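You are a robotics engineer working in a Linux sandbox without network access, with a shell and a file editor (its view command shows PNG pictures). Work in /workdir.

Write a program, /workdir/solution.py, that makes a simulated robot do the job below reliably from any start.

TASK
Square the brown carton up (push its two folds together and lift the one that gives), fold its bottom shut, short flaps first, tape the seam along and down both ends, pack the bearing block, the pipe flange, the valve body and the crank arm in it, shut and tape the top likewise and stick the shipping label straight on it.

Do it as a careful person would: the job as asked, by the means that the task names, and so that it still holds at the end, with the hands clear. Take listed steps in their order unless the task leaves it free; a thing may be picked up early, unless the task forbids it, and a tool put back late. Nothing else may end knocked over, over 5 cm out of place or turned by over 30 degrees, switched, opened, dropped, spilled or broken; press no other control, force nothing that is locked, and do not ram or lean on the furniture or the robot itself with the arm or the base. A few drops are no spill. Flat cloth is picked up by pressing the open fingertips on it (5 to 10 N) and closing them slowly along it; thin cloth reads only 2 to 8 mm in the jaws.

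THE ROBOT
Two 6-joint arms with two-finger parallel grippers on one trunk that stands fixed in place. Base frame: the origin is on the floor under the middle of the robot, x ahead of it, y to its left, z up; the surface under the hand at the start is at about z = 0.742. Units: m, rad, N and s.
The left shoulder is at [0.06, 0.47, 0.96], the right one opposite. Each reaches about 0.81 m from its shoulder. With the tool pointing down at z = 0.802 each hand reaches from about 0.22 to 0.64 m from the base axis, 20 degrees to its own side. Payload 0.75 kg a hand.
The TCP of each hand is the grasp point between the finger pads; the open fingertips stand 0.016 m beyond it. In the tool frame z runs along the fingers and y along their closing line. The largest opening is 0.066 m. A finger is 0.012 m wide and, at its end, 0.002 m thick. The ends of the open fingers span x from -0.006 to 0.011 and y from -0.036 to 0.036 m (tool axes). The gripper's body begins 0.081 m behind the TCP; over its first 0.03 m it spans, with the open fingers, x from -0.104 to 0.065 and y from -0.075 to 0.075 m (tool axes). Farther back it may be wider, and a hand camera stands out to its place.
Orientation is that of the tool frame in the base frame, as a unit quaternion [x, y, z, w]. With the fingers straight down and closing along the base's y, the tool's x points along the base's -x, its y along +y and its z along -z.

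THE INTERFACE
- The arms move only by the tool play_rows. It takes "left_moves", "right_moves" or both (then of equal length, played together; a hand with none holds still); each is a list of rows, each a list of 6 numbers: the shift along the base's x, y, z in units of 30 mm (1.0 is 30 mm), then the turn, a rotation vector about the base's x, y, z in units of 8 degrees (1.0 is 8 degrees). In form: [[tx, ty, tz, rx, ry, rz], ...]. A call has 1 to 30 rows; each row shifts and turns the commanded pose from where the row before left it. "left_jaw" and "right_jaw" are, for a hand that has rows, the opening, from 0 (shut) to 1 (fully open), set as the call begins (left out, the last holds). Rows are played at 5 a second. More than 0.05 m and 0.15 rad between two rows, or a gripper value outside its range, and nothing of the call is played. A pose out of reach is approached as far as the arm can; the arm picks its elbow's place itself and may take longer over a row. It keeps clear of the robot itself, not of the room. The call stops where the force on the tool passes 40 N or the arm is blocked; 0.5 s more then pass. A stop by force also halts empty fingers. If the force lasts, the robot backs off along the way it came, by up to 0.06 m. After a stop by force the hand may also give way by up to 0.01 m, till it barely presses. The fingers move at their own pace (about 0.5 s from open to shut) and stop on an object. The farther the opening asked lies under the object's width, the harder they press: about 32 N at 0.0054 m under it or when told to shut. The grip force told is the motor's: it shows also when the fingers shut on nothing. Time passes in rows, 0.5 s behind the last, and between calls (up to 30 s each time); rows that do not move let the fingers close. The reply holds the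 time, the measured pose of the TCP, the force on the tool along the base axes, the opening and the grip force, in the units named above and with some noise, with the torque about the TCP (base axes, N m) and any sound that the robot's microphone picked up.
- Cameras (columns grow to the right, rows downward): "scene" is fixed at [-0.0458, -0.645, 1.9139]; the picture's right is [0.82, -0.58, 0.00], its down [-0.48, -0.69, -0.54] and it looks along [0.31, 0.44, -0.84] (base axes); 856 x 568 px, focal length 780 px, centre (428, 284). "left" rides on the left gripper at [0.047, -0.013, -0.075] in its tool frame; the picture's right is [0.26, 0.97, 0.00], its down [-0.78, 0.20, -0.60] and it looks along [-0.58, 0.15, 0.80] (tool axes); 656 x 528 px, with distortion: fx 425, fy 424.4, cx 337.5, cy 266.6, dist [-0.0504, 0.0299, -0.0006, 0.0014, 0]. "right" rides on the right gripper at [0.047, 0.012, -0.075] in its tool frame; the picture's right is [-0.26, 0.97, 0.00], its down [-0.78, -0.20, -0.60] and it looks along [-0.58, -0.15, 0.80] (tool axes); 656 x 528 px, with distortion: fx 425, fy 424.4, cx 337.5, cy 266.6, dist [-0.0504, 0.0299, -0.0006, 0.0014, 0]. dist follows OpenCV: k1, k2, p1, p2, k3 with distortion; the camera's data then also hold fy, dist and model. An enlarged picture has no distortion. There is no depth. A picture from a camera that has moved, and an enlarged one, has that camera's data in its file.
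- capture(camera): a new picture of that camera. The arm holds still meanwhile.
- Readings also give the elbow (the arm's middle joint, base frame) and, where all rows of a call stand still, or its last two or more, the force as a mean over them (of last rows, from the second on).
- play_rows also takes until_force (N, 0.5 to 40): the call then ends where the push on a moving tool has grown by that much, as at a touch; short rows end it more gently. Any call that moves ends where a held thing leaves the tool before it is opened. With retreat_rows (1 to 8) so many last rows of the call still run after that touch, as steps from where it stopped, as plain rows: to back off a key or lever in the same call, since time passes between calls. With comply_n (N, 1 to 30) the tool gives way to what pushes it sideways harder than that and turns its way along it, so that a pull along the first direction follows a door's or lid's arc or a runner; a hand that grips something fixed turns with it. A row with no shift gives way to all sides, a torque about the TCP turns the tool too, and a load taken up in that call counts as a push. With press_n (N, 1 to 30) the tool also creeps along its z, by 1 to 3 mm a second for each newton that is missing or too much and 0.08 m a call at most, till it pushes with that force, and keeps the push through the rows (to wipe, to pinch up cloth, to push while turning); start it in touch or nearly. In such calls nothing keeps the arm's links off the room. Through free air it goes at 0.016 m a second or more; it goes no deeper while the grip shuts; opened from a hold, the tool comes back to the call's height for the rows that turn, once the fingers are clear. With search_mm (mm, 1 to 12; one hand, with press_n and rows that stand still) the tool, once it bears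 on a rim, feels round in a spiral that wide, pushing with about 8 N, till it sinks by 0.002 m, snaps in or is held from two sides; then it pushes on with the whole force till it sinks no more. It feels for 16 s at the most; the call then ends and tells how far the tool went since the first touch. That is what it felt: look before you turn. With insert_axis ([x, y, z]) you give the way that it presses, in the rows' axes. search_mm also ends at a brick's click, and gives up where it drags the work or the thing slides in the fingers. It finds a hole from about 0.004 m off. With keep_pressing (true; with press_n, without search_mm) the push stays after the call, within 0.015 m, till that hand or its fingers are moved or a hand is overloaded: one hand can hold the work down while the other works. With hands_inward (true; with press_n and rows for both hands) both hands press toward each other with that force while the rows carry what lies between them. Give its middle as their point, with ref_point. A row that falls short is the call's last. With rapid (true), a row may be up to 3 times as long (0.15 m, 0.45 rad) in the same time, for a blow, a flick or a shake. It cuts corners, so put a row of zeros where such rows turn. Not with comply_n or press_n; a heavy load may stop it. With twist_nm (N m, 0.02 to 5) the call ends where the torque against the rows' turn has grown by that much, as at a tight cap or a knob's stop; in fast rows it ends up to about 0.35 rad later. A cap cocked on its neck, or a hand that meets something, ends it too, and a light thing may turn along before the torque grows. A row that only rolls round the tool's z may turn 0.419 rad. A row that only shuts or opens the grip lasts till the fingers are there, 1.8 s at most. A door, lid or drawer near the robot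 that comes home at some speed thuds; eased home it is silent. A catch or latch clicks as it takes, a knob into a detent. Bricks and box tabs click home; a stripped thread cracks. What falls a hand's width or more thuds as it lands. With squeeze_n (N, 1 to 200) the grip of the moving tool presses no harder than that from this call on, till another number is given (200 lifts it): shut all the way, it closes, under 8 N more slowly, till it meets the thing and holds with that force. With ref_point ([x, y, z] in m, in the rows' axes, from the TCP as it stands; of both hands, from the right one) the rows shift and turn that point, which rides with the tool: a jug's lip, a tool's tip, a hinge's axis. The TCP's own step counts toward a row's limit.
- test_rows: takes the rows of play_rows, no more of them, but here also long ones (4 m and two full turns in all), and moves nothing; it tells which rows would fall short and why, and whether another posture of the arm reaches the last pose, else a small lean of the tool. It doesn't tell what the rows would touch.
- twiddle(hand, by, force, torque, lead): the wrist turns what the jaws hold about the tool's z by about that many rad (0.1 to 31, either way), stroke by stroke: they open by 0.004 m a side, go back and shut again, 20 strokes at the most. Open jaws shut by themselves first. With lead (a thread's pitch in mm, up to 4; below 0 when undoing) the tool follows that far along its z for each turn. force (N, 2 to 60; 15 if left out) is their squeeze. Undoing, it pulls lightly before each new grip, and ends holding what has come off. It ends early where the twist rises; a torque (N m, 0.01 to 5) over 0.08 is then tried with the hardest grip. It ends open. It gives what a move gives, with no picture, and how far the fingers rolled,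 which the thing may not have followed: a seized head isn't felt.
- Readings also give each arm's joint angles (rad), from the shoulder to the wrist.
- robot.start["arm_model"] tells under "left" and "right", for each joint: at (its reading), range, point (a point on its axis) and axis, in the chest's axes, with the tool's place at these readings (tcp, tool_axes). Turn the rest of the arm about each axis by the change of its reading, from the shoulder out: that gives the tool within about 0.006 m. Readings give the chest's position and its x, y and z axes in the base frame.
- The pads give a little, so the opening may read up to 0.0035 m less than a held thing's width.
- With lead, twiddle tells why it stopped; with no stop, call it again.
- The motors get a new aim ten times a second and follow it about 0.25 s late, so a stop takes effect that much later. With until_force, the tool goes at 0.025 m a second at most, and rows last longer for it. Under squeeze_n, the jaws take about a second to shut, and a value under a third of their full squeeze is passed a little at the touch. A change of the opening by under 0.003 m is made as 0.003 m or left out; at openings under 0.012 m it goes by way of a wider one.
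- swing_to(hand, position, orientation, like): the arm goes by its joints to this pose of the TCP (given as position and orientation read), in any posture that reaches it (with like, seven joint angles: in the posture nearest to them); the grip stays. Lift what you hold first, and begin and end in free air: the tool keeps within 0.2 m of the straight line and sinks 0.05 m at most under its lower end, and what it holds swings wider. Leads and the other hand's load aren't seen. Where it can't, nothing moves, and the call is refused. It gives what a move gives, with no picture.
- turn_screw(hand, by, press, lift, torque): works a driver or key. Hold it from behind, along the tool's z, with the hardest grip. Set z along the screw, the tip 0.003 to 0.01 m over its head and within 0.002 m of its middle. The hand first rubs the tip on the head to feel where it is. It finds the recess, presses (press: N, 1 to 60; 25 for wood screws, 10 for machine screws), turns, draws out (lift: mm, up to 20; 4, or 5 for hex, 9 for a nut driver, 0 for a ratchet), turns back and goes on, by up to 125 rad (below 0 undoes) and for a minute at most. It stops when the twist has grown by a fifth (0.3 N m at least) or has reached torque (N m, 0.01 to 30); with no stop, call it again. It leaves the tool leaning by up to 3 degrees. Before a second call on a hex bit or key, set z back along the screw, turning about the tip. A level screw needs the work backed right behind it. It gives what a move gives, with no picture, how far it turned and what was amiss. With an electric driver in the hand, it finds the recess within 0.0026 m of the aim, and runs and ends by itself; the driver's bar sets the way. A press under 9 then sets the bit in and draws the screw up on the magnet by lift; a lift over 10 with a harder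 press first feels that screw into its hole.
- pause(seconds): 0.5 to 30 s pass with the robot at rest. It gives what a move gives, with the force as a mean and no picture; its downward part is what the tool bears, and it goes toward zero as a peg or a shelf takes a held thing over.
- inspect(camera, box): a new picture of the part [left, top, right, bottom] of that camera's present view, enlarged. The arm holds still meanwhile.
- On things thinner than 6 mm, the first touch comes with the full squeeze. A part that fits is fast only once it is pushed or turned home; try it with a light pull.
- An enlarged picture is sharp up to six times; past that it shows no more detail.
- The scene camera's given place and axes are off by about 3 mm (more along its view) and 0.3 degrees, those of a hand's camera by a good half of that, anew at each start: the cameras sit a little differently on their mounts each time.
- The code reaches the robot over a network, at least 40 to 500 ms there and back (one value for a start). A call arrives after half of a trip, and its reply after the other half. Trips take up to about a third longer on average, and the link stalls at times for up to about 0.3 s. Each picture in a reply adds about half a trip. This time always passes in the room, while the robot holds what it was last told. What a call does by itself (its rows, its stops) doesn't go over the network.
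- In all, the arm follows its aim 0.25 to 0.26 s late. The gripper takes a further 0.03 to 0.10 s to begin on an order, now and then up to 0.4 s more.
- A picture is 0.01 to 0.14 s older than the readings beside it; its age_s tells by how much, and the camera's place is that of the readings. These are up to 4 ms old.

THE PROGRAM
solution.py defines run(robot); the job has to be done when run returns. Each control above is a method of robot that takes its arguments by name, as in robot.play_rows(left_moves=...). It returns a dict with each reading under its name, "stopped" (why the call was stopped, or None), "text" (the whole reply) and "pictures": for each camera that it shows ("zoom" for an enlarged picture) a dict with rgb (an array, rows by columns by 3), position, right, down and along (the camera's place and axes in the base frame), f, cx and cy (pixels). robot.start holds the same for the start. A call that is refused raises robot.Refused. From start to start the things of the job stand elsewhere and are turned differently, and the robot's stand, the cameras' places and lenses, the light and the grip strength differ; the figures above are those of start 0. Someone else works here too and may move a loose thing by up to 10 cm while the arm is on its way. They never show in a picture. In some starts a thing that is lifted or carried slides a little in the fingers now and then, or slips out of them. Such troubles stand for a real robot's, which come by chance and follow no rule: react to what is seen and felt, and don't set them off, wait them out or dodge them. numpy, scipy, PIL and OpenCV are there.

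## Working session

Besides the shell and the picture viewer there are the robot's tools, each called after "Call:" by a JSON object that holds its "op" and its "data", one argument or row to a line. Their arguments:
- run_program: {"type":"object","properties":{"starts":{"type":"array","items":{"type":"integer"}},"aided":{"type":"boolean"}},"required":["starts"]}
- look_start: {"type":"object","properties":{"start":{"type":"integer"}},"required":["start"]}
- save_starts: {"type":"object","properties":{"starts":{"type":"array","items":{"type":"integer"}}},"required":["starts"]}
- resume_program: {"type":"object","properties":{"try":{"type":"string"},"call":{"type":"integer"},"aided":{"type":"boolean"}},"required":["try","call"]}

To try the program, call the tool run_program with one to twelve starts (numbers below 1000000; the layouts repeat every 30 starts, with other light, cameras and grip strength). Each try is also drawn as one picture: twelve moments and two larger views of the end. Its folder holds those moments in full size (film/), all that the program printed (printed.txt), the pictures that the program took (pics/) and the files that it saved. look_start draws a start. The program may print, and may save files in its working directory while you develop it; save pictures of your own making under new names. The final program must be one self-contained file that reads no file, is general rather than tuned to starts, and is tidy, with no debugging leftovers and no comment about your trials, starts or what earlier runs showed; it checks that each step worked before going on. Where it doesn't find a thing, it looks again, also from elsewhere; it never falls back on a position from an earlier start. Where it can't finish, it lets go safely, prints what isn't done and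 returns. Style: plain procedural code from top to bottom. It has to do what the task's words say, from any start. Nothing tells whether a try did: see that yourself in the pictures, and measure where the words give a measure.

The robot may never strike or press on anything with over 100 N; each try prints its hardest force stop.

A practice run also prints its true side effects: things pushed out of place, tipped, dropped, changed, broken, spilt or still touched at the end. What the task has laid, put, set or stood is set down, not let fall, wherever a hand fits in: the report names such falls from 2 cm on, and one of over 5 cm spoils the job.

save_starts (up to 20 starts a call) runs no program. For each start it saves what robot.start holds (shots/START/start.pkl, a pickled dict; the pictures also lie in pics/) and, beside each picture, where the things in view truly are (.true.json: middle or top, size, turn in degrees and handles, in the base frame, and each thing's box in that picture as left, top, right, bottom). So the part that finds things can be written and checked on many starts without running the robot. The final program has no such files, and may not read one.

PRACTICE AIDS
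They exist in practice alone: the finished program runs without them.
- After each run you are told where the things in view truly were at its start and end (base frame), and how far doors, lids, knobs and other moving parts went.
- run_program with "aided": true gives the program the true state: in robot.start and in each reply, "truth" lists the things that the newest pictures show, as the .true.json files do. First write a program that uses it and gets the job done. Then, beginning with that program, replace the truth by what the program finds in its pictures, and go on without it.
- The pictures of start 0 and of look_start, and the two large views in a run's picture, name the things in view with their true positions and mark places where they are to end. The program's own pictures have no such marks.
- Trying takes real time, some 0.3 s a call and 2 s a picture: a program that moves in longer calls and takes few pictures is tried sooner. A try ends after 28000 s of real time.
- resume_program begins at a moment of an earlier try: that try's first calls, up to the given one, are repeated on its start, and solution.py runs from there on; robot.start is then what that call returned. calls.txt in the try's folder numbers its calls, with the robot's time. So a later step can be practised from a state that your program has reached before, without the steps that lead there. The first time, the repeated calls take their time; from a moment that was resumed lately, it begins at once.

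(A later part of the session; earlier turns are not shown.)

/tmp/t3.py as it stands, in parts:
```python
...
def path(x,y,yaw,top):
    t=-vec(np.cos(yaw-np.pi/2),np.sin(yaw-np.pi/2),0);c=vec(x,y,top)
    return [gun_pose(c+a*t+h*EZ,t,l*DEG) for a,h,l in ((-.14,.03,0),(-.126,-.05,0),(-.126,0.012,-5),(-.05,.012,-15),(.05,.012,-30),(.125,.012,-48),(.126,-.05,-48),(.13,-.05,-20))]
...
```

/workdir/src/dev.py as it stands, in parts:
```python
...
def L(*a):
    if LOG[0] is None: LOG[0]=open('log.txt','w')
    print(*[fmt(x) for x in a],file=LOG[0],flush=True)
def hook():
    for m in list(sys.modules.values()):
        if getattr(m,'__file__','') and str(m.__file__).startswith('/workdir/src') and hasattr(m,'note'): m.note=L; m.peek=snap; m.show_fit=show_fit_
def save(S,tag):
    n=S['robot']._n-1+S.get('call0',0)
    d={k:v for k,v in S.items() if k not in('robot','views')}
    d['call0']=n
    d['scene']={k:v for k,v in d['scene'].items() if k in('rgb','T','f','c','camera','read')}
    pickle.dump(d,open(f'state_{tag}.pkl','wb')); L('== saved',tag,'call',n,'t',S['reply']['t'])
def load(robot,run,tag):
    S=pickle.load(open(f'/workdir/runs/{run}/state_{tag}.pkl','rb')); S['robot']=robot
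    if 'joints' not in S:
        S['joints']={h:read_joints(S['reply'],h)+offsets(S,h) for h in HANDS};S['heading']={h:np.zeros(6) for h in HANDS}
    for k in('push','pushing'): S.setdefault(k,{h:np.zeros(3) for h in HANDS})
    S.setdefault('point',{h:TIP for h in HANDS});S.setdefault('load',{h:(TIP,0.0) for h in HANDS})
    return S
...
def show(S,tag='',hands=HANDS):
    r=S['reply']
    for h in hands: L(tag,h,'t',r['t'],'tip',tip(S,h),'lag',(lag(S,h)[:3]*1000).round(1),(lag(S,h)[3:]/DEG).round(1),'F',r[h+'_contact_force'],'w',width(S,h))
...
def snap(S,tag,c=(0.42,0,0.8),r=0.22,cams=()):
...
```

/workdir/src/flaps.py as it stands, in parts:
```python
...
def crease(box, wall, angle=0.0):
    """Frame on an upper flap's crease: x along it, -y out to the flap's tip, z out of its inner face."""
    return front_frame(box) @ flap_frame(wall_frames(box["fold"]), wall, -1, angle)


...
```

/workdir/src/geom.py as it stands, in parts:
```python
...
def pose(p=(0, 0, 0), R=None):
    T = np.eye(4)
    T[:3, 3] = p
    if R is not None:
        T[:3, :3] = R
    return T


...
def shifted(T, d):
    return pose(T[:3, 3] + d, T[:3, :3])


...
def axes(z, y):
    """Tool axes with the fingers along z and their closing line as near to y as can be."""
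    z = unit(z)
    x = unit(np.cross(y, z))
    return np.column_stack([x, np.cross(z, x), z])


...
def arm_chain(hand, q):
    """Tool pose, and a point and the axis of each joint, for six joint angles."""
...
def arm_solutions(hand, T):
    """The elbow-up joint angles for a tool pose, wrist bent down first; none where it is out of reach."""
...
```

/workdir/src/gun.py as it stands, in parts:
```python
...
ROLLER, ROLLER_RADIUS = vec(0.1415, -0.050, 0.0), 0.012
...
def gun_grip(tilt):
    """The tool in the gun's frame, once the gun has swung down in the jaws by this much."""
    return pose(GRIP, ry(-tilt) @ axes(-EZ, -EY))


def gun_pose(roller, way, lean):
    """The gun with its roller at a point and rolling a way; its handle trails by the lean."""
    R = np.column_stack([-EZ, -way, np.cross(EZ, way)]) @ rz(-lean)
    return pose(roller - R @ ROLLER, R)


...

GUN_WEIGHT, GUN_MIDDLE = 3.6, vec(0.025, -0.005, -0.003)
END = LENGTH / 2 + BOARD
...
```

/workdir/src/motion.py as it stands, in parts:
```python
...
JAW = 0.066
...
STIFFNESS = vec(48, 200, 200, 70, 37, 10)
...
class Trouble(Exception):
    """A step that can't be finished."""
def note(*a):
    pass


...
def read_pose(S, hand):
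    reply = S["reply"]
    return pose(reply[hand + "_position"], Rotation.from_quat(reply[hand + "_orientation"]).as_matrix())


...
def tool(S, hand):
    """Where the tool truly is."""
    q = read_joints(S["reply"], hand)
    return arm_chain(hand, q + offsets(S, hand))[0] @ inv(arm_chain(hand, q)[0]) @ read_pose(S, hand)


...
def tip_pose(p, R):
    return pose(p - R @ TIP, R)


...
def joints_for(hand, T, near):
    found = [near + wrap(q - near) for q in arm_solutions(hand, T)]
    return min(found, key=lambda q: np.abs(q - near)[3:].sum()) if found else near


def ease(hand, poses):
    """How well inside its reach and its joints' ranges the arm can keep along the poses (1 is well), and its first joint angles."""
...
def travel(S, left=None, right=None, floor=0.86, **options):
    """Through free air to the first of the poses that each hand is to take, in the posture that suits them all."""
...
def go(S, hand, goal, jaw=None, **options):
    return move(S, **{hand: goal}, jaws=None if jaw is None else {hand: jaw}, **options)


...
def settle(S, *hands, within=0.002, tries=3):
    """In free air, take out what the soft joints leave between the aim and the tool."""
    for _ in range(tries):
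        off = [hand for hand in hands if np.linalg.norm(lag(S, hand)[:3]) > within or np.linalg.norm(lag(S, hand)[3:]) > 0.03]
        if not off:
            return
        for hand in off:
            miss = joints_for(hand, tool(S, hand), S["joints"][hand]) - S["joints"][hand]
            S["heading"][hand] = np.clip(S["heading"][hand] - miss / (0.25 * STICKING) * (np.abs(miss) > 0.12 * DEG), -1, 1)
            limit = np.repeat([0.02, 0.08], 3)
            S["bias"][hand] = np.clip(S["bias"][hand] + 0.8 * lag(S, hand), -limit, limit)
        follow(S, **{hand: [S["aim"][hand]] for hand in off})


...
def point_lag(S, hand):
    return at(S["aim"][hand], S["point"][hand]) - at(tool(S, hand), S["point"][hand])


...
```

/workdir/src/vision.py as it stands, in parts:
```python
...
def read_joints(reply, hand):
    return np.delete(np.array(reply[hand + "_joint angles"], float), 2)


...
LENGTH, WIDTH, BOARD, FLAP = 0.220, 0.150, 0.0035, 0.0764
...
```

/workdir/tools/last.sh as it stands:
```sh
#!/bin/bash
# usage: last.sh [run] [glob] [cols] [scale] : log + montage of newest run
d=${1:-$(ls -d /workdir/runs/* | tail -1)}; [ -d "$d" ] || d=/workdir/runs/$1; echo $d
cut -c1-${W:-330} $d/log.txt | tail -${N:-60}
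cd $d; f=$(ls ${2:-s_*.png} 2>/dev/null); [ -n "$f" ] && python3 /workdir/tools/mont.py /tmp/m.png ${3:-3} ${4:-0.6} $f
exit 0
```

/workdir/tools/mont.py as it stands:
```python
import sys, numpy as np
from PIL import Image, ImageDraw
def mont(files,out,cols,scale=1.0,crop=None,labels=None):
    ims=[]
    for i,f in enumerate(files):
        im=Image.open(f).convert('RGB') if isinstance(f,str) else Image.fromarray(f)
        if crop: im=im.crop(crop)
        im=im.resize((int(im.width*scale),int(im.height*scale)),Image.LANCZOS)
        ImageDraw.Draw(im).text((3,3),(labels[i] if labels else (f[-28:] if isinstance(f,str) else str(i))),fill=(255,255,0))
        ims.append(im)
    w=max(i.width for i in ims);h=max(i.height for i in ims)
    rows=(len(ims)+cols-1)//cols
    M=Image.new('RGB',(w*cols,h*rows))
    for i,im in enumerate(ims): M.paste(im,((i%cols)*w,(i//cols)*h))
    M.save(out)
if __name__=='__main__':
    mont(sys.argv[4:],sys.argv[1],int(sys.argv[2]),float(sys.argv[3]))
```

Call:
{"op": "resume_program", "data": {
  "try": "042_start8",
  "call": 218
}}

```text
start 8: the program ran to its end; ended at 373 s after 15 calls; force stops 0; side effects: ct box back bottom is still touched; ct box front bottom is still touched; ct gun is still touched; picture: runs/048_start8/film.png
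truly, at the start (base frame, m): brown carton middle [0.447, 0.015, 0.744], turned -75.0 degrees; bearing block middle [0.4, 0.297, 0.754], turned 110.0 degrees; brown carton inside top [0.404, 0.003, 0.82], turned -75.0 degrees; pipe flange middle [0.323, -0.298, 0.757], turned 79.0 degrees; valve body middle [0.474, 0.313, 0.757], turned -98.0 degrees; crank arm middle [0.445, -0.506, 0.752], turned -4.0 degrees; shipping label middle [0.586, 0.265, 0.815], turned -107.0 degrees; brown carton back bottom flap middle [0.4, -0.153, 0.753], turned to 0.0 degrees (shut 90.0, open 0.0); brown carton front bottom flap middle [0.361, -0.008, 0.744], turned to 0.0 degrees (shut 90.0, open 0.0); brown carton left wall middle [0.438, 0.049, 0.75], turned to 2.0 degrees (shut 90.0, open 0.0); brown carton left bottom flap middle [0.356, 0.027, 0.75], turned to 0.0 degrees (shut 90.0, open 0.0); brown carton back wall middle [0.485, -0.13, 0.753], turned to 178.0 degrees (shut 90.0, open 0.0); brown carton left top flap middle [0.52, 0.07, 0.75], turned to 0.0 degrees (shut 90.0, open 0.0); label feeder middle [0.611, 0.258, 0.777], turned -107.0 degrees; brown carton front top flap middle [0.533, 0.037, 0.744], turned to 0.0 degrees (shut 90.0, open 0.0); brown carton back top flap middle [0.571, -0.107, 0.753], turned to 0.0 degrees (shut 90.0, open 0.0)
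truly, at the end (base frame, m): brown carton middle [0.435, 0.051, 0.868], turned 156.0 degrees; bearing block middle [0.4, 0.297, 0.754], turned 110.0 degrees; brown carton inside top [0.403, -0.018, 0.913], turned 156.0 degrees; pipe flange middle [0.323, -0.298, 0.757], turned 79.0 degrees; valve body middle [0.474, 0.313, 0.757], turned -98.0 degrees; crank arm middle [0.445, -0.506, 0.752], turned -4.0 degrees; shipping label middle [0.586, 0.265, 0.815], turned -107.0 degrees; brown carton right bottom flap middle [0.339, 0.012, 0.915], turned to 90.1 degrees (shut 90.0, open 0.0); brown carton right wall middle [0.304, 0.026, 0.868], turned to 92.4 degrees (shut 90.0, open 0.0); red tape gun middle [0.358, -0.101, 1.11], turned -18.0 degrees; brown carton front bottom flap middle [0.419, 0.017, 0.919], turned to 90.3 degrees (shut 90.0, open 0.0); brown carton back bottom flap middle [0.393, -0.056, 0.919], turned to 90.3 degrees (shut 90.0, open 0.0); brown carton back wall middle [0.377, -0.091, 0.868], turned to 87.6 degrees (shut 90.0, open 0.0); brown carton right top flap middle [0.304, 0.026, 0.783], turned to 0.2 degrees (shut 90.0, open 0.0); brown carton left bottom flap middle [0.472, -0.052, 0.915], turned to 90.0 degrees (shut 90.0, open 0.0); brown carton front top flap middle [0.434, 0.049, 0.78], turned to 4.4 degrees (shut 90.0, open 0.0)
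truly, parts that move: brown carton back bottom flap turns from 90 (shut) to 0 (open) degrees: 0 at the start, 0 to 90.3 on the way, 90.3 at the end; brown carton front bottom flap turns from 90 (shut) to 0 (open) degrees: 0 at the start, 0 to 90.3 on the way, 90.3 at the end; brown carton left wall turns from 90 (shut) to 0 (open) degrees: 2 at the start, 2 to 2 on the way, 2 at the end; brown carton left bottom flap turns from 90 (shut) to 0 (open) degrees: 0 at the start, 0 to 90 on the way, 90 at the end; brown carton back wall turns from 90 (shut) to 0 (open) degrees: 178 at the start, 87.6 to 178 on the way, 87.6 at the end; brown carton left top flap turns from 90 (shut) to 0 (open) degrees: 0 at the start, 0 to 0 on the way, 0 at the end; brown carton front top flap turns from 90 (shut) to 0 (open) degrees: 0 at the start, 0 to 4.4 on the way, 4.4 at the end; brown carton back top flap turns from 90 (shut) to 0 (open) degrees: 0 at the start, 0 to 0 on the way, 0 at the end
```

```bash
cd /workdir; W=420 tools/last.sh "" 'none' 3 0.7
```

```text
/workdir/runs/048_start8
{'left': [-0.0052, -0.0011, -0.0069, -0.0363, -0.0056, -0.0414], 'right': [0.0029, -0.0024, -0.0176, -0.0014, -0.0781, -0.003]}
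start order-read [1.2, -5.6, -2.0] [-0.9, -6.5, -1.2] head [-1.0, -1.0, -1.0, 1.0, 1.0, 1.0] [0.2, 0.3, -9.6] [7.0, 17.0, 79.0, 4.0, 85.0, -155.0] None []
0.04 order-read [0.5, -5.5, -12.9] [-1.4, -4.7, -0.8] head [-1.0, -0.7, -1.0, 1.0, 1.0, 1.0] [-15.3, -1.8, -10.7] [7.0, 19.0, 63.0, 5.0, 102.0, -154.0] None []
0.08 order-read [-1.5, -4.8, -14.4] [-1.0, -4.7, -0.6] head [-1.0, 1.0, -1.0, 1.0, 1.0, 1.0] [-15.7, -1.9, -12.8] [7.0, 22.0, 51.0, 5.0, 111.0, -153.0] None []
0.04 order-read [-5.4, -6.1, -6.7] [-1.2, -5.6, -0.6] head [-1.0, -1.0, 1.0, 1.0, -1.0, 1.0] [17.4, 2.9, 1.5] [7.0, 20.0, 63.0, 5.0, 102.0, -153.0] None []
0.08 order-read [-1.0, -5.1, -13.7] [-1.1, -4.9, -0.5] head [-1.0, 1.0, -1.0, 1.0, 1.0, 1.0] [-16.3, -2.8, -13.8] [7.0, 22.0, 51.0, 5.0, 111.0, -153.0] None []
0.04 order-read [-5.0, -6.1, -7.5] [-1.2, -5.6, -0.7] head [-1.0, -1.0, 1.0, 1.0, -1.0, 1.0] [17.1, 2.4, 1.4] [7.0, 20.0, 63.0, 5.0, 102.0, -154.0] None []
swing order-read [-2.1, 0.5, 19.8] [0.3, -3.0, 0.0] head [-1.0, -1.0, 1.0, 1.0, -1.0, 1.0] [15.6, 1.9, -0.4] [7.0, 17.0, 72.0, 3.0, 94.0, -154.0] None []
0.08 order-read [2.0, 2.0, 13.7] [0.5, -2.1, 0.1] head [-1.0, 1.0, -1.0, 1.0, 1.0, 1.0] [-13.5, -3.0, -11.9] [7.0, 18.0, 64.0, 3.0, 101.0, -154.0] None []
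0.04 order-read [-1.3, 0.9, 19.7] [0.5, -3.0, 0.2] head [-1.0, -1.0, 1.0, 1.0, -1.0, 1.0] [15.5, 2.1, -0.2] [7.0, 17.0, 73.0, 3.0, 93.0, -154.0] None []
swing order-read [-1.2, 0.9, 20.1] [0.5, -3.0, 0.2] head [-1.0, -1.0, 1.0, 1.0, -1.0, 1.0] [15.8, 0.9, -0.4] [7.0, 17.0, 73.0, 3.0, 93.0, -154.0] None []
over order-read [-2.3, 1.9, 33.1] [2.3, -3.5, -0.2] head [1.0, -1.0, -1.0, 1.0, -1.0, 1.0] [1.5, 0.6, -8.4] [19.0, 14.0, 72.0, 34.0, 68.0, -51.0] None []
(-0.145, 0, -0.045) order-read [0.8, 4.2, 24.3] [1.7, -2.1, -0.0] head [1.0, 1.0, -1.0, -1.0, 1.0, 1.0] [-18.6, -11.7, -10.6] [29.0, 38.0, 43.0, 28.0, 68.0, -39.0] None []
(-0.15, 0.12, -0.045) order-read [-2.8, -1.0, 29.0] [1.8, -3.1, -0.4] head [-1.0, -1.0, 1.0, 1.0, -1.0, -1.0] [15.4, 6.3, -0.4] [19.0, 17.0, 77.0, 36.0, 61.0, -56.0] None []
(-0.15, 0.12, 0.05) order-read [-0.4, 0.2, 19.7] [1.4, -2.2, -0.0] head [-1.0, 1.0, -1.0, -1.0, 1.0, 1.0] [-16.2, -5.6, -13.0] [19.0, 19.0, 55.0, 32.0, 78.0, -44.0] None []
(0, 0.1, 0.06, -20) order-read [-2.7, -5.4, 19.5] [2.2, -2.0, -0.1] head [1.0, -1.0, 1.0, -1.0, 1.0, 1.0] [7.1, 10.3, 1.6] [58.0, -4.0, 85.0, -8.0, 57.0, -13.0] None []
swing order-read [-2.3, -4.3, 21.7] [2.5, -2.1, -0.0] head [1.0, -1.0, 1.0, -1.0, 1.0, 1.0] [7.3, 10.0, 2.8] [58.0, -4.0, 85.0, -8.0, 57.0, -13.0] None []
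```

```bash
cd /workdir
cat > solution.py <<'E'
import sys; sys.path[:0]=['/workdir/src','/workdir/tools']
from gun import *
from dev import *
hook()
def run(robot):
    S=load(robot,'042_start8','gun')
    S['bias']['right']=np.zeros(6)
    D=[]
    def jl(): D.append((S['order']['right'].copy(),read_pose(S,'right'),read_joints(S['reply'],'right'),S['reply']['right_contact_force'],S['reply']['right_torque'],S['heading']['right'].copy()))
    def swing():
        A=S['order']['right']
        S['reply']=robot.swing_to(hand='right',position=A[:3,3].tolist(),orientation=Rotation.from_matrix(A[:3,:3]).as_quat().tolist())
    T=S['aim']['right']
    go(S,'right',shifted(T,.06*EZ));swing()
    for d in (.1,.06,0.1,.06):
        go(S,'right',shifted(T,d*EZ),step=0.012);jl()
    box=S['box'];box['place']=vec(.4045,-.0175,66*DEG)
    Hd=pose((-0.0585,-0.0196,-0.0044),gun_grip(48*DEG)[:3,:3])
    way=-crease(box,'front')[:3,0];c=vec(*box['place'][:2],0.921);side=np.cross(EZ,way)
    def P(a,s,h,l=0): return gun_pose(c+a*way+s*side+h*EZ,way,l*DEG)@Hd
    travel(S,right=P(-.145,.13,0.03),floor=1.06)
    ps=[(-.15,0.12,0),(-.15,.15,.05),(-.1,.1,.09),(-.05,.12,.06,-10),(0,.1,.09,-20),(0.02,.13,.05,-30),(0.05,.1,.1,-48),(0.08,.13,.06,-48)]
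    for p in ps+ps[::-1][1:]:
        go(S,'right',P(*p),step=0.012);jl()
    pickle.dump((D,Hd),open('D.pkl','wb'))
E
cat > /tmp/fitk.py <<'E'
import sys,pickle,glob; sys.path[:0]=['/workdir/src']
from motion import *
np.set_printoptions(precision=3,suppress=True,linewidth=200)
D,Hd=pickle.load(open(sorted(glob.glob('/workdir/runs/*/D.pkl'))[-1],'rb'))
X=[];Y=[];A=[];H=[]
for O,Rd,q,F,Tq,h in D:
    m,pts,dirs=arm_chain('right',q)
    qc=joints_for('right',O@inv(Rd)@m,q)
    tau=np.cross(dirs,m[:3,3]-pts)@F+dirs@Tq
    X.append(qc-q);Y.append(-tau);H.append(h)
    G=m@inv(Hd)
    A.append(np.column_stack([np.cross(dirs,G[:3,3]-pts)[:,2]]+[np.cross(dirs,G[:3,k])[:,2] for k in range(3)]))
X,Y,A,H=map(np.array,(X,Y,A,H))
for j in range(6):
    k=np.polyfit(X[:,j],Y[:,j],1);print(j,k,np.std(Y[:,j]-np.polyval(k,X[:,j])),X[:,j]/DEG)
for name,Z in (('tau',Y),('K dq',X*STIFFNESS)):
    M=np.concatenate([A,H[:,:,None]*np.eye(6)[None]],2).reshape(-1,10)
    w=np.tile([1,.3,.4,1,2,3],len(X))
    s=np.linalg.lstsq(M*w[:,None],Z.reshape(-1)*w,rcond=None)[0];print(name,s[0],s[1:4]/s[0],s[4:],(Z.reshape(-1)-M@s).reshape(-1,6).std(0),(Z.reshape(-1)-M@s).reshape(-1,6).mean(0))
E
```

```text
(no output)
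```

Call:
{"op": "resume_program", "data": {
  "try": "042_start8",
  "call": 218
}}

```text
start 8: the program ran to its end; ended at 385 s after 22 calls; force stops 0; side effects: ct box back bottom is still touched; ct box front bottom is still touched; ct gun is still touched; ct gun does not stay where it was left; picture: runs/049_start8/film.png
truly, at the start (base frame, m): brown carton middle [0.447, 0.015, 0.744], turned -75.0 degrees; bearing block middle [0.4, 0.297, 0.754], turned 110.0 degrees; brown carton inside top [0.404, 0.003, 0.82], turned -75.0 degrees; pipe flange middle [0.323, -0.298, 0.757], turned 79.0 degrees; valve body middle [0.474, 0.313, 0.757], turned -98.0 degrees; crank arm middle [0.445, -0.506, 0.752], turned -4.0 degrees; shipping label middle [0.586, 0.265, 0.815], turned -107.0 degrees; brown carton back bottom flap middle [0.4, -0.153, 0.753], turned to 0.0 degrees (shut 90.0, open 0.0); brown carton front bottom flap middle [0.361, -0.008, 0.744], turned to 0.0 degrees (shut 90.0, open 0.0); brown carton left wall middle [0.438, 0.049, 0.75], turned to 2.0 degrees (shut 90.0, open 0.0); brown carton left bottom flap middle [0.356, 0.027, 0.75], turned to 0.0 degrees (shut 90.0, open 0.0); brown carton back wall middle [0.485, -0.13, 0.753], turned to 178.0 degrees (shut 90.0, open 0.0); brown carton left top flap middle [0.52, 0.07, 0.75], turned to 0.0 degrees (shut 90.0, open 0.0); label feeder middle [0.611, 0.258, 0.777], turned -107.0 degrees; brown carton front top flap middle [0.533, 0.037, 0.744], turned to 0.0 degrees (shut 90.0, open 0.0); brown carton back top flap middle [0.571, -0.107, 0.753], turned to 0.0 degrees (shut 90.0, open 0.0)
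truly, at the end (base frame, m): brown carton middle [0.435, 0.051, 0.868], turned 156.0 degrees; bearing block middle [0.4, 0.297, 0.754], turned 110.0 degrees; brown carton inside top [0.403, -0.018, 0.913], turned 156.0 degrees; pipe flange middle [0.323, -0.298, 0.757], turned 79.0 degrees; valve body middle [0.474, 0.313, 0.757], turned -98.0 degrees; crank arm middle [0.445, -0.506, 0.752], turned -4.0 degrees; shipping label middle [0.586, 0.265, 0.815], turned -107.0 degrees; brown carton right bottom flap middle [0.34, 0.012, 0.915], turned to 90.1 degrees (shut 90.0, open 0.0); brown carton right wall middle [0.304, 0.026, 0.868], turned to 92.4 degrees (shut 90.0, open 0.0); brown carton front bottom flap middle [0.419, 0.017, 0.919], turned to 90.3 degrees (shut 90.0, open 0.0); red tape gun middle [0.533, -0.206, 1.036], turned 97.0 degrees; brown carton back bottom flap middle [0.393, -0.056, 0.919], turned to 90.3 degrees (shut 90.0, open 0.0); brown carton back wall middle [0.377, -0.091, 0.868], turned to 87.6 degrees (shut 90.0, open 0.0); brown carton right top flap middle [0.304, 0.026, 0.783], turned to 0.2 degrees (shut 90.0, open 0.0); brown carton left bottom flap middle [0.472, -0.052, 0.915], turned to 90.0 degrees (shut 90.0, open 0.0); brown carton front top flap middle [0.434, 0.049, 0.78], turned to 4.4 degrees (shut 90.0, open 0.0)
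truly, parts that move: brown carton back bottom flap turns from 90 (shut) to 0 (open) degrees: 0 at the start, 0 to 90.3 on the way, 90.3 at the end; brown carton front bottom flap turns from 90 (shut) to 0 (open) degrees: 0 at the start, 0 to 90.3 on the way, 90.3 at the end; brown carton left wall turns from 90 (shut) to 0 (open) degrees: 2 at the start, 2 to 2 on the way, 2 at the end; brown carton left bottom flap turns from 90 (shut) to 0 (open) degrees: 0 at the start, 0 to 90 on the way, 90 at the end; brown carton back wall turns from 90 (shut) to 0 (open) degrees: 178 at the start, 87.6 to 178 on the way, 87.6 at the end; brown carton left top flap turns from 90 (shut) to 0 (open) degrees: 0 at the start, 0 to 0 on the way, 0 at the end; brown carton front top flap turns from 90 (shut) to 0 (open) degrees: 0 at the start, 0 to 4.4 on the way, 4.4 at the end; brown carton back top flap turns from 90 (shut) to 0 (open) degrees: 0 at the start, 0 to 0 on the way, 0 at the end
```

```bash
cd /workdir; python3 /tmp/fitk.py
```

```text
0 [13.159  0.079] 1.1424898849050777 [ 0.141  0.149  0.169  0.109  0.149 -0.469  0.159 -0.011  0.019  0.428  0.134  0.332 -0.355 -0.535 -0.225 -0.496 -0.344 -0.463  0.349]
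1 [-8.079 -2.567] 1.4185705043119758 [-0.729 -2.096 -0.459 -2.336 -0.733 -2.732 -0.968 -2.339 -0.879 -1.729 -0.567 -1.914 -0.86  -2.076 -0.584 -0.642 -0.487 -2.459 -0.753]
2 [273.48    2.306] 1.623390295219217 [-1.685 -0.752 -1.986 -0.206 -0.512 -0.737 -1.322 -0.156 -1.319 -0.388 -1.134 -0.014 -1.154 -0.012 -1.777 -1.199 -2.086  0.142 -0.449]
3 [25.775 -0.139] 0.4913449852382299 [-0.089  0.03  -0.018  0.104  0.792  0.897  0.206  0.053 -0.575 -1.424 -1.796 -1.87  -0.78  -0.27  -0.015  0.893  0.598  1.234  0.637]
4 [-140.449   -1.371] 2.494757693011915 [ 0.078 -0.007  0.325 -0.453 -0.393 -0.699 -0.512 -0.72  -0.474 -0.22  -0.128  0.117 -0.66  -0.889 -0.274 -0.347  0.162 -0.813 -0.476]
5 [ 4.233 -0.09 ] 0.09656094345522181 [-0.141 -0.112 -0.088 -0.164 -0.48  -0.537 -0.082 -0.164 -0.1    0.368  0.111  0.288 -0.669 -0.862 -0.519 -1.05   0.404 -0.962 -0.125]
tau 4.323351583732205 [ 0.105  0.007 -0.08 ] [ 0.13  -0.167  3.587 -0.189 -1.893  0.037] [1.136 1.411 0.817 0.384 1.757 0.049] [ 0.09  -0.107  0.069  0.006  0.076 -0.019]
K dq 10.606719022917533 [-0.121 -0.021  0.078] [0.171 2.666 2.105 0.484 0.123 0.049] [0.195 0.704 1.23  0.461 0.179 0.082] [-0.007 -0.609  0.435 -0.205  0.076 -0.024]
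```

```bash
cd /workdir; cat >> /tmp/fitk.py <<'E'
print()
for com in ((0.0,0,0),(0.02,-.005,0),(0.04,-.005,-.005)):
  for j in range(6):
    lev=A[:,j]@np.r_[1,com]
    M=np.column_stack([lev,H[:,j]]);s=np.linalg.lstsq(M,X[:,j],rcond=None)[0]
    print(com,j,'K/W',1/s[0] if j else 0,'K(6N)',6/s[0] if j else 0,'fric',s[1]/DEG,'res',np.std(X[:,j]-M@s)/DEG)
print(np.array([d[3] for d in D]).mean(0),np.array([d[4] for d in D]))
print(np.array([d[3] for d in D]))
E
python3 /tmp/fitk.py | tail -60
```

```text
5 [ 4.233 -0.09 ] 0.09656094345522181 [-0.141 -0.112 -0.088 -0.164 -0.48  -0.537 -0.082 -0.164 -0.1    0.368  0.111  0.288 -0.669 -0.862 -0.519 -1.05   0.404 -0.962 -0.125]
tau 4.323351583732205 [ 0.105  0.007 -0.08 ] [ 0.13  -0.167  3.587 -0.189 -1.893  0.037] [1.136 1.411 0.817 0.384 1.757 0.049] [ 0.09  -0.107  0.069  0.006  0.076 -0.019]
K dq 10.606719022917533 [-0.121 -0.021  0.078] [0.171 2.666 2.105 0.484 0.123 0.049] [0.195 0.704 1.23  0.461 0.179 0.082] [-0.007 -0.609  0.435 -0.205  0.076 -0.024]

(0.0, 0, 0) 0 K/W 0 K(6N) 0 fric 0.20414912884878683 res 0.2331343602510265
(0.0, 0, 0) 1 K/W 18.5951999651657 K(6N) 111.5711997909942 fric 0.8009211963233025 res 0.19341161837635057
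(0.0, 0, 0) 2 K/W 25.37008072725921 K(6N) 152.22048436355527 fric 0.6038106768015749 res 0.3592337460932921
(0.0, 0, 0) 3 K/W 8.438008997762909 K(6N) 50.628053986577456 fric 0.2863837285274143 res 0.2682556296921045
(0.0, 0, 0) 4 K/W 13.284599034690476 K(6N) 79.70759420814286 fric 0.1772264428476124 res 0.25604992956861305
(0.0, 0, 0) 5 K/W 5.331235392302126 K(6N) 31.98741235381276 fric 0.2603434069648527 res 0.33455388183135254
(0.02, -0.005, 0) 0 K/W 0 K(6N) 0 fric 0.20414912884878683 res 0.2331343602510265
(0.02, -0.005, 0) 1 K/W 18.580551794297367 K(6N) 111.48331076578421 fric 0.7995660534637353 res 0.1987771774463596
(0.02, -0.005, 0) 2 K/W 25.22509134681164 K(6N) 151.35054808086986 fric 0.6038087963994013 res 0.3525665056228294
(0.02, -0.005, 0) 3 K/W 8.75400453692119 K(6N) 52.52402722152714 fric 0.2990691977849708 res 0.2507593586945691
(0.02, -0.005, 0) 4 K/W 13.394211741510766 K(6N) 80.3652704490646 fric 0.17667479675773873 res 0.26414592960398137
(0.02, -0.005, 0) 5 K/W 6.688500870032787 K(6N) 40.13100522019672 fric 0.2582696377111261 res 0.33591613205467336
(0.04, -0.005, -0.005) 0 K/W 0 K(6N) 0 fric 0.20414912884878683 res 0.2331343602510265
(0.04, -0.005, -0.005) 1 K/W 18.730870280240598 K(6N) 112.3852216814436 fric 0.799083002921178 res 0.2030936505722683
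(0.04, -0.005, -0.005) 2 K/W 25.41813264263452 K(6N) 152.50879585580714 fric 0.6036880807727565 res 0.34911970773263096
(0.04, -0.005, -0.005) 3 K/W 9.334879033757558 K(6N) 56.00927420254534 fric 0.305614394262196 res 0.24772113637476734
(0.04, -0.005, -0.005) 4 K/W 14.125379590368365 K(6N) 84.7522775422102 fric 0.1760819313997059 res 0.26931029738283363
(0.04, -0.005, -0.005) 5 K/W 7.865593491513016 K(6N) 47.1935609490781 fric 0.2575704367658496 res 0.3354912774296296
[-0.084 -0.595 -5.7  ] [[ 0.1   0.2  -0.02]
 [ 0.09  0.34 -0.08]
 [ 0.    0.19  0.05]
 [ 0.05  0.36 -0.05]
 [-0.06  0.22  0.  ]
 [ 0.17 -0.04  0.02]
 [ 0.21 -0.02  0.02]
 [-0.03  0.23  0.12]
 [ 0.24  0.1   0.13]
 [ 0.02  0.36 -0.02]
 [ 0.16  0.44  0.08]
 [ 0.17  0.41  0.09]
 [ 0.2   0.21 -0.14]
 [ 0.1   0.2  -0.15]
 [ 0.24  0.08 -0.08]
 [ 0.2  -0.03 -0.1 ]
 [ 0.02 -0.1   0.02]
 [-0.08  0.22 -0.03]
 [-0.06  0.22  0.02]]
[[-13.9  -1.7 -11.7]
 [ 16.6   1.5   1. ]
 [-15.   -2.7 -12.1]
 [ 16.7   3.3   1.6]
 [  2.4  -0.1   0.8]
 [  1.3   1.1 -10.7]
 [-14.8  -7.4 -15.7]
 [ 10.3   7.3   3.8]
 [ -4.4  -8.4 -12.8]
 [  4.1  10.2   1. ]
 [  2.9 -11.  -10.6]
 [ -0.4  11.5  -1.2]
 [ -0.7 -11.6  -9.6]
 [  2.1  11.5  -0.1]
 [ -5.6  -9.1 -13.7]
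 [ -7.4  -4.3  -8. ]
 [-14.5  -6.8 -15.2]
 [ 16.2   5.5   3.8]
 [  2.5  -0.1   1.1]]
```

```bash
cd /workdir
python3 - <<'E'
p='src/motion.py'; s=open(p).read()
s=s.replace("limit = np.repeat([0.02, 0.08], 3)","limit = np.repeat([0.045, 0.16], 3)")
open(p,'w').write(s)
p='src/gun.py'; s=open(p).read()
s=s[:s.index('GUN_WEIGHT, GUN_MIDDLE')]
s+='''GUN_WEIGHT, GUN_MIDDLE = 3.0, vec(0.025, -0.005, -0.003)
END = LENGTH / 2 + BOARD


def heard(S, sound):
    return any(sound in line for line in S["reply"]["text"].split("\\n") if line.startswith("heard"))


def roller_at(S, run):
    """Where the roller is by the joints: along the seam, beside it and over the top."""
    return at(inv(run["frame"]), at(tool(S, "right"), S["point"]["right"]))


def roll_to(S, run, place, lean, push):
    """Aim the roller at a place with a push, both in the seam's frame; a side push keeps it on the seam. Returns how far it stays behind."""
    frame = run["frame"]
    S["push"]["right"] = frame[:3, :3] @ (push + run["aside"] * EY)
    if go(S, "right", gun_pose(at(frame, place), frame[:3, 0], lean * DEG) @ run["grip"], step=0.007, turn=0.05):
        raise Trouble("the tape gun is blocked")
    behind = place - roller_at(S, run)
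    run["aside"] = np.clip(run["aside"] + 0.15 * 1000 * behind[1], -3.0, 3.0)
    note("roll", place * 1000, lean, push, "lag", behind * 1000, run["aside"], heard(S, "rip"))
    return behind


def roll_on(S, run, normal, press, until, leans):
    """Roll on over a face till the given place, bearing on it with a set force and pulling as hard as the tape needs."""
    ahead = np.cross(normal, EY)
    place = roller_at(S, run) * vec(1, 0, 1)
    count = max(1, int(np.ceil((until - place @ ahead) / 0.013)))
    step = (until - place @ ahead) / count * ahead
    for lean in np.linspace(*leans, count + 1)[1:]:
        behind = roll_to(S, run, place + step, lean, press * normal + run["drag"] * ahead)
        place = place + step - 0.6 * np.clip(behind @ normal, -0.008, 0.008) * normal
        run["drag"] = np.clip(run["drag"] + (0.09 if ahead[0] else 0.18) * 1000 * behind @ ahead, 0.0, 6.0)


def round_corner(S, run, normal, press, lean, past, limit):
    """Creep on along a face till the push takes the roller round the edge."""
    ahead = np.cross(normal, EY)
    start = roller_at(S, run) * vec(1, 0, 1)
    for distance in np.arange(0.004, limit, 0.004):
        if -roll_to(S, run, start + distance * ahead, lean, press * normal + run["drag"] * ahead) @ normal > past:
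            return
    raise Trouble("the tape gun doesn't come round the carton's edge")
'''
open(p,'w').write(s)
E
cat > solution.py <<'E'
import sys; sys.path[:0]=['/workdir/src','/workdir/tools']
from gun import *
from dev import *
hook()
def run(robot):
    S=load(robot,'044_start8','beside')
    box=S['box'];box['place']=vec(.4045,-.0175,66*DEG)
    Hd=S['Hd']
    way=-crease(box,'front')[:3,0];c=vec(*box['place'][:2],0.921)
    run=S['run']={'frame':pose(c,np.column_stack([way,np.cross(EZ,way),EZ])),'grip':Hd,'drag':2.0,'aside':0.0}
    def gk(tag,p,r=0.13):
        rr=snap(S,tag,c=p,r=r)
        g=[t for t in rr['truth'] if 'tape' in t['name']]
        L('   ',[(t['name'],t['centre'],t.get('tilt')) for t in g],'model',(tool(S,'right')@inv(Hd))[:3,3],'roller',roller_at(S,run))
    S['point']['right']=at(inv(Hd),ROLLER);S['load']['right']=(at(inv(Hd),GUN_MIDDLE),GUN_WEIGHT)
    go(S,'right',[gun_pose(c-(END+.03)*way-.045*EZ,way,0)@Hd]*2,step=0.004)
    settle(S,'right');L(S['bias']['right'],point_lag(S,'right'))
    for k in range(2): roll_to(S,run,vec(-END-.012+.006*k,0,-.045),0,3.0*EX)
    roll_on(S,run,EX,3.0,-0.002,(0,-3))
    round_corner(S,run,EX,3.5,-3,0.014,0.034)
    gk('corner',c-0.1*way)
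    roll_on(S,run,-EZ,5.0,-0.06,(-3,-3))
    gk('top',c-0.1*way)
    roll_on(S,run,-EZ,5.0,0.0,(-3,-3))
    gk('mid',c-0.04*way,0.2)
    save(S,'mid')
E
```

```text
(no output)
```

Call:
{"op": "resume_program", "data": {
  "try": "044_start8",
  "call": 224,
  "aided": true
}}

```text
start 8: the program ran to its end; ended at 375 s after 24 calls; force stops 0; side effects: ct box back bottom is still touched; ct box front bottom is still touched; ct gun is still touched; picture: runs/050_start8/film.png
truly, at the start (base frame, m): brown carton middle [0.447, 0.015, 0.744], turned -75.0 degrees; bearing block middle [0.4, 0.297, 0.754], turned 110.0 degrees; brown carton inside top [0.404, 0.003, 0.82], turned -75.0 degrees; pipe flange middle [0.323, -0.298, 0.757], turned 79.0 degrees; valve body middle [0.474, 0.313, 0.757], turned -98.0 degrees; crank arm middle [0.445, -0.506, 0.752], turned -4.0 degrees; shipping label middle [0.586, 0.265, 0.815], turned -107.0 degrees; brown carton back bottom flap middle [0.4, -0.153, 0.753], turned to 0.0 degrees (shut 90.0, open 0.0); brown carton front bottom flap middle [0.361, -0.008, 0.744], turned to 0.0 degrees (shut 90.0, open 0.0); brown carton left wall middle [0.438, 0.049, 0.75], turned to 2.0 degrees (shut 90.0, open 0.0); brown carton left bottom flap middle [0.356, 0.027, 0.75], turned to 0.0 degrees (shut 90.0, open 0.0); brown carton back wall middle [0.485, -0.13, 0.753], turned to 178.0 degrees (shut 90.0, open 0.0); brown carton left top flap middle [0.52, 0.07, 0.75], turned to 0.0 degrees (shut 90.0, open 0.0); label feeder middle [0.611, 0.258, 0.777], turned -107.0 degrees; brown carton front top flap middle [0.533, 0.037, 0.744], turned to 0.0 degrees (shut 90.0, open 0.0); brown carton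 back top flap middle [0.571, -0.107, 0.753], turned to 0.0 degrees (shut 90.0, open 0.0)
truly, at the end (base frame, m): brown carton middle [0.435, 0.053, 0.868], turned 156.0 degrees; bearing block middle [0.4, 0.297, 0.754], turned 110.0 degrees; brown carton inside top [0.403, -0.017, 0.913], turned 156.0 degrees; pipe flange middle [0.323, -0.298, 0.757], turned 79.0 degrees; valve body middle [0.474, 0.313, 0.757], turned -98.0 degrees; crank arm middle [0.445, -0.506, 0.752], turned -4.0 degrees; shipping label middle [0.586, 0.265, 0.815], turned -107.0 degrees; brown carton right bottom flap middle [0.34, 0.013, 0.915], turned to 90.3 degrees (shut 90.0, open 0.0); brown carton right wall middle [0.304, 0.027, 0.868], turned to 92.4 degrees (shut 90.0, open 0.0); red tape gun middle [0.436, -0.031, 1.077], turned 3.0 degrees; brown carton front bottom flap middle [0.419, 0.018, 0.919], turned to 90.3 degrees (shut 90.0, open 0.0); brown carton back bottom flap middle [0.393, -0.055, 0.919], turned to 90.4 degrees (shut 90.0, open 0.0); brown carton back wall middle [0.377, -0.09, 0.868], turned to 87.6 degrees (shut 90.0, open 0.0); brown carton right top flap middle [0.305, 0.027, 0.783], turned to 0.2 degrees (shut 90.0, open 0.0); brown carton left bottom flap middle [0.473, -0.051, 0.915], turned to 90.1 degrees (shut 90.0, open 0.0); brown carton front top flap middle [0.434, 0.049, 0.78], turned to 5.3 degrees (shut 90.0, open 0.0)
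truly, parts that move: brown carton back bottom flap turns from 90 (shut) to 0 (open) degrees: 0 at the start, 0 to 90.4 on the way, 90.4 at the end; brown carton front bottom flap turns from 90 (shut) to 0 (open) degrees: 0 at the start, 0 to 90.3 on the way, 90.3 at the end; brown carton left wall turns from 90 (shut) to 0 (open) degrees: 2 at the start, 2 to 2 on the way, 2 at the end; brown carton left bottom flap turns from 90 (shut) to 0 (open) degrees: 0 at the start, 0 to 90.1 on the way, 90.1 at the end; brown carton back wall turns from 90 (shut) to 0 (open) degrees: 178 at the start, 87.6 to 178 on the way, 87.6 at the end; brown carton left top flap turns from 90 (shut) to 0 (open) degrees: 0 at the start, 0 to 0 on the way, 0 at the end; brown carton front top flap turns from 90 (shut) to 0 (open) degrees: 0 at the start, 0 to 5.3 on the way, 5.3 at the end; brown carton back top flap turns from 90 (shut) to 0 (open) degrees: 0 at the start, 0 to 0 on the way, 0 at the end
```

```bash
cd /workdir; tools/last.sh "" 's_*.png' 3 0.7
```

```text
/workdir/runs/050_start8
[-0.0044, -0.009, -0.0131, -0.0366, 0.0099, 0.0046] [-0.0003, 0.0001, 0.0007]
roll [-125.5, 0.0, -45.0] 0 [3.0, 0.0, 0.0] lag [-0.7992, -8.7147, 6.5738] -1.3072 False
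roll [-119.5, 0.0, -45.0] 0 [3.0, 0.0, 0.0] lag [-0.2705, -5.4692, 5.6164] -2.1276 False
roll [-119.2295, 0.0, -38.4623] -0.75 [3.0, 0.0, 2.0] lag [-1.8018, 0.93, 1.0443] -1.9881 True
roll [-118.1485, 0.0, -26.3082] -1.5 [3.0, 0.0, 2.188] lag [-1.178, 3.0535, 0.9798] -1.5301 True
roll [-117.4417, 0.0, -14.1541] -2.25 [3.0, 0.0, 2.3643] lag [-0.9924, 3.1741, -2.979] -1.0539 False
roll [-116.8462, 0.0, -2.0] -3.0 [3.0, 0.0, 1.8281] lag [-0.7994, -0.3658, -5.1222] -1.1088 True
roll [-116.0468, 0.0, 7.1222] -3 [3.5, 0.0, 0.9061] lag [-1.1464, -0.3298, -0.9364] -1.1583 False
roll [-116.0468, 0.0, 11.1222] -3 [3.5, 0.0, 0.9061] lag [-5.1264, 1.2136, -2.4814] -0.9762 True
roll [-116.0468, 0.0, 15.1222] -3 [3.5, 0.0, 0.9061] lag [-8.4294, 3.0512, -3.1366] -0.5185 False
roll [-116.0468, 0.0, 19.1222] -3 [3.5, 0.0, 0.9061] lag [-36.4397, 8.2874, 0.0594] 0.7246 True
corner carton [0.434, 0.052, 0.869] 156.0 90 fbf=90.3 ftf=4.7 kbf=90.3 kw=87.6 lbf=90 rbf=90.1 rw=92.4
    [['red tape gun', [0.519, -0.057, 1.076], 92]] model [0.5257, -0.0604, 1.082] roller [-0.0796, -0.0083, 0.0191]
roll [-69.8036, 0.0, 19.0627] -3.0 [0.9061, 0.0, -5.0] lag [-3.1984, -6.6091, 1.7295] -0.2668 True
roll [-60.0, 0.0, 18.025] -3.0 [0.6183, 0.0, -5.0] lag [-0.0181, -7.7573, 0.7067] -1.4304 True
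top carton [0.435, 0.052, 0.868] 156.0 90 fbf=90.3 ftf=4.9 kbf=90.4 kw=87.6 lbf=90 rbf=90.2 rw=92.4
    [['red tape gun', [0.49, -0.06, 1.076], 91]] model [0.4962, -0.0629, 1.0823] roller [-0.06, 0.0078, 0.0173]
roll [-47.9855, 0.0, 17.3183] -3.0 [0.6166, 0.0, -5.0] lag [-1.5386, -2.4289, -0.1735] -1.7947 False
roll [-35.9891, 0.0, 17.4224] -3.0 [0.4782, 0.0, -5.0] lag [-0.4818, -1.2504, -0.1482] -1.9823 True
roll [-23.9928, 0.0, 17.5113] -3.0 [0.4348, 0.0, -5.0] lag [0.3293, -0.6221, -0.0447] -2.0756 True
roll [-11.9964, 0.0, 17.5381] -3.0 [0.4644, 0.0, -5.0] lag [-0.2619, 0.6147, -0.1215] -1.9834 False
roll [-0.0, 0.0, 17.611] -3.0 [0.4409, 0.0, -5.0] lag [0.2921, -0.4382, 0.1452] -2.0491 True
mid carton [0.435, 0.053, 0.868] 156.0 90 fbf=90.3 ftf=5.3 kbf=90.4 kw=87.6 lbf=90.1 rbf=90.3 rw=92.4
    [['red tape gun', [0.436, -0.031, 1.077], 92]] model [0.4421, -0.0339, 1.0829] roller [-0.0003, 0.0004, 0.0175]
== saved mid call 248 t 374.5
```

View /tmp/m.png

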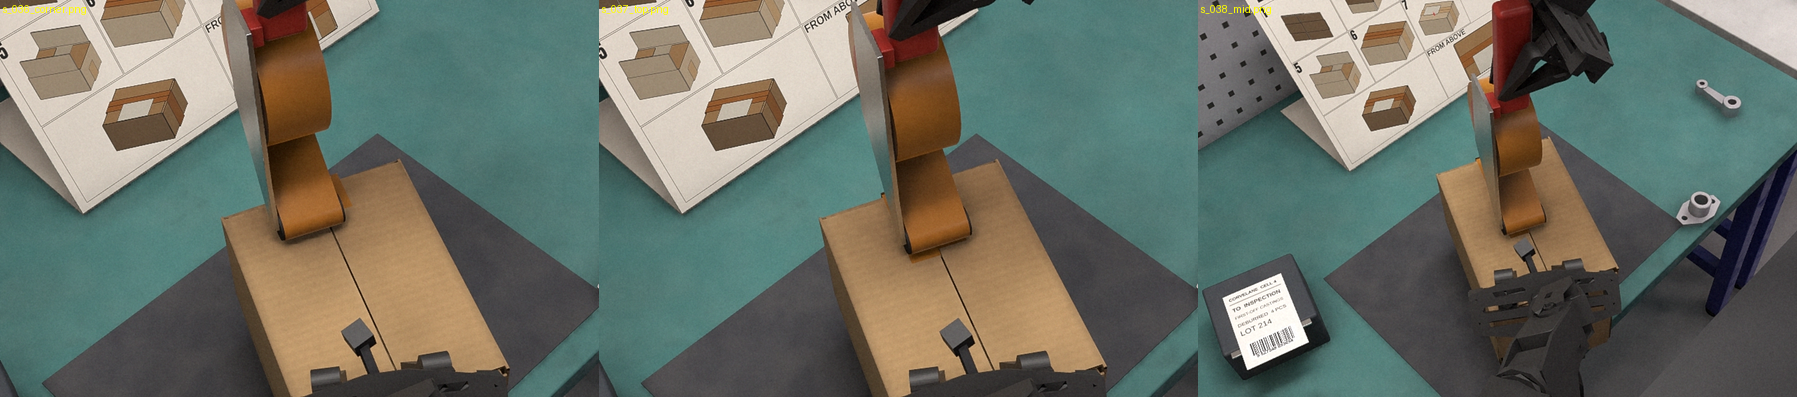

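```bash
cd /workdir; cat > solution.py <<'E'
import sys; sys.path[:0]=['/workdir/src','/workdir/tools']
from gun import *
from dev import *
hook()
def run(robot):
    S=load(robot,'050_start8','mid')
    run=S['run'];Hd=run['grip'];F=run['frame'];c=F[:3,3];way=F[:3,0];side=F[:3,1]
    def gk(tag,p,r=0.13,cams=()):
        rr=snap(S,tag,c=p,r=r,cams=cams)
        g=[t for t in rr['truth'] if 'tape' in t['name']]
        L('   ',[(t['name'],t['centre'],t.get('tilt')) for t in g],'model',(tool(S,'right')@inv(Hd))[:3,3],'roller',roller_at(S,run))
    S['push']['left']=np.zeros(3)
    opts=[tip_pose(at(F,(-0.02,-0.056,0.0)),axes(np.sin(t*DEG)*(np.cos(b*DEG)*side-np.sin(b*DEG)*way)-np.cos(t*DEG)*EZ,s*way)) for t in (35,45) for b in (0,20) for s in (1,-1)]
    L([ease('left',[T])[0] for T in opts],[arm_solutions('left',T)[0]/DEG for T in opts],S['joints']['left']/DEG)
    T=max(opts,key=lambda T:min(.7,ease('left',[T])[0]))
    A=S['aim']['left']
    go(S,'left',[A,shifted(A,0.03*EZ+0.02*way),shifted(A,0.03*EZ+0.03*way-0.11*side)],step=0.015)
    gk('off',c,0.2)
    travel(S,left=shifted(T,0.03*EZ-0.04*side),floor=0.95,jaws={'left':JAW})
    go(S,'left',shifted(T,0.012*EZ));settle(S,'left')
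    S['push']['left']=-11*EZ
    go(S,'left',T,step=0.003);show(S,'left',['left'])
    gk('hold',c,0.2)
    save(S,'hold')
    roll_on(S,run,-EZ,5.0,END-0.015,(-3,-48))
    gk('end',c+0.08*way,0.16,('left',))
    save(S,'end')
    round_corner(S,run,-EZ,5.0,-48,0.009,0.06)
    gk('corner',c+0.1*way,0.16)
    roll_on(S,run,-EX,3.0,0.05,(-48,-48))
    gk('wall',c+0.1*way,0.16)
    save(S,'wall')
    p=roller_at(S,run)*vec(1,0,1)
    for l in (-42,-36,-30,-24,-18):
        roll_to(S,run,p,l,-3.0*EX-EZ);L([l for l in S['reply']['text'].split('\n') if l.startswith('heard')])
    gk('cut',c+0.1*way,0.16)
    for k in (1,2,3,4):
        roll_to(S,run,p+k*vec(.012,0,0),-18,np.zeros(3));L([l for l in S['reply']['text'].split('\n') if l.startswith('heard')])
    gk('away',c+0.1*way,0.16)
E
```

```text
(no output)
```

Call:
{"op": "resume_program", "data": {
  "try": "050_start8",
  "call": 248,
  "aided": true
}}

```text
start 8: the program ran to its end; ended at 428 s after 41 calls; force stops 0; side effects: ct box front bottom is still touched; ct gun is still touched; picture: runs/051_start8/film.png
truly, at the start (base frame, m): brown carton middle [0.447, 0.015, 0.744], turned -75.0 degrees; bearing block middle [0.4, 0.297, 0.754], turned 110.0 degrees; brown carton inside top [0.404, 0.003, 0.82], turned -75.0 degrees; pipe flange middle [0.323, -0.298, 0.757], turned 79.0 degrees; valve body middle [0.474, 0.313, 0.757], turned -98.0 degrees; crank arm middle [0.445, -0.506, 0.752], turned -4.0 degrees; shipping label middle [0.586, 0.265, 0.815], turned -107.0 degrees; brown carton back bottom flap middle [0.4, -0.153, 0.753], turned to 0.0 degrees (shut 90.0, open 0.0); brown carton front bottom flap middle [0.361, -0.008, 0.744], turned to 0.0 degrees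 (shut 90.0, open 0.0); brown carton left wall middle [0.438, 0.049, 0.75], turned to 2.0 degrees (shut 90.0, open 0.0); brown carton left bottom flap middle [0.356, 0.027, 0.75], turned to 0.0 degrees (shut 90.0, open 0.0); brown carton back wall middle [0.485, -0.13, 0.753], turned to 178.0 degrees (shut 90.0, open 0.0); brown carton left top flap middle [0.52, 0.07, 0.75], turned to 0.0 degrees (shut 90.0, open 0.0); label feeder middle [0.611, 0.258, 0.777], turned -107.0 degrees; brown carton front top flap middle [0.533, 0.037, 0.744], turned to 0.0 degrees (shut 90.0, open 0.0); brown carton back top flap middle [0.571, -0.107, 0.753], turned to 0.0 degrees (shut 90.0, open 0.0)
truly, at the end (base frame, m): brown carton middle [0.433, 0.052, 0.868], turned 153.0 degrees; bearing block middle [0.4, 0.297, 0.754], turned 110.0 degrees; brown carton inside top [0.398, -0.016, 0.913], turned 153.0 degrees; pipe flange middle [0.323, -0.298, 0.757], turned 79.0 degrees; crank arm middle [0.445, -0.506, 0.752], turned -4.0 degrees; shipping label middle [0.586, 0.265, 0.815], turned -107.0 degrees; brown carton front bottom flap middle [0.415, 0.018, 0.919], turned to 90.3 degrees (shut 90.0, open 0.0); red tape gun middle [0.25, 0.05, 1.013], turned -14.0 degrees; brown carton left bottom flap middle [0.465, -0.053, 0.915], turned to 90.0 degrees (shut 90.0, open 0.0); brown carton back bottom flap middle [0.386, -0.053, 0.919], turned to 90.2 degrees (shut 90.0, open 0.0); brown carton right bottom flap middle [0.336, 0.017, 0.915], turned to 90.0 degrees (shut 90.0, open 0.0); brown carton left wall middle [0.5, -0.069, 0.868], turned to 92.4 degrees (shut 90.0, open 0.0); brown carton front top flap middle [0.43, 0.047, 0.779], turned to 7.2 degrees (shut 90.0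, open 0.0); brown carton right wall middle [0.301, 0.033, 0.868], turned to 92.4 degrees (shut 90.0, open 0.0); brown carton back wall middle [0.368, -0.088, 0.868], turned to 87.6 degrees (shut 90.0, open 0.0); brown carton right top flap middle [0.301, 0.033, 0.783], turned to 0.2 degrees (shut 90.0, open 0.0)
truly, parts that move: brown carton back bottom flap turns from 90 (shut) to 0 (open) degrees: 0 at the start, 0 to 90.4 on the way, 90.2 at the end; brown carton front bottom flap turns from 90 (shut) to 0 (open) degrees: 0 at the start, 0 to 90.3 on the way, 90.3 at the end; brown carton left wall turns from 90 (shut) to 0 (open) degrees: 2 at the start, 2 to 92.4 on the way, 92.4 at the end; brown carton left bottom flap turns from 90 (shut) to 0 (open) degrees: 0 at the start, 0 to 90.1 on the way, 90 at the end; brown carton back wall turns from 90 (shut) to 0 (open) degrees: 178 at the start, 87.6 to 178 on the way, 87.6 at the end; brown carton left top flap turns from 90 (shut) to 0 (open) degrees: 0 at the start, -0.1 to 0 on the way, -0.1 at the end; brown carton front top flap turns from 90 (shut) to 0 (open) degrees: 0 at the start, 0 to 8.4 on the way, 7.2 at the end; brown carton back top flap turns from 90 (shut) to 0 (open) degrees: 0 at the start, 0 to 0 on the way, 0 at the end
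```

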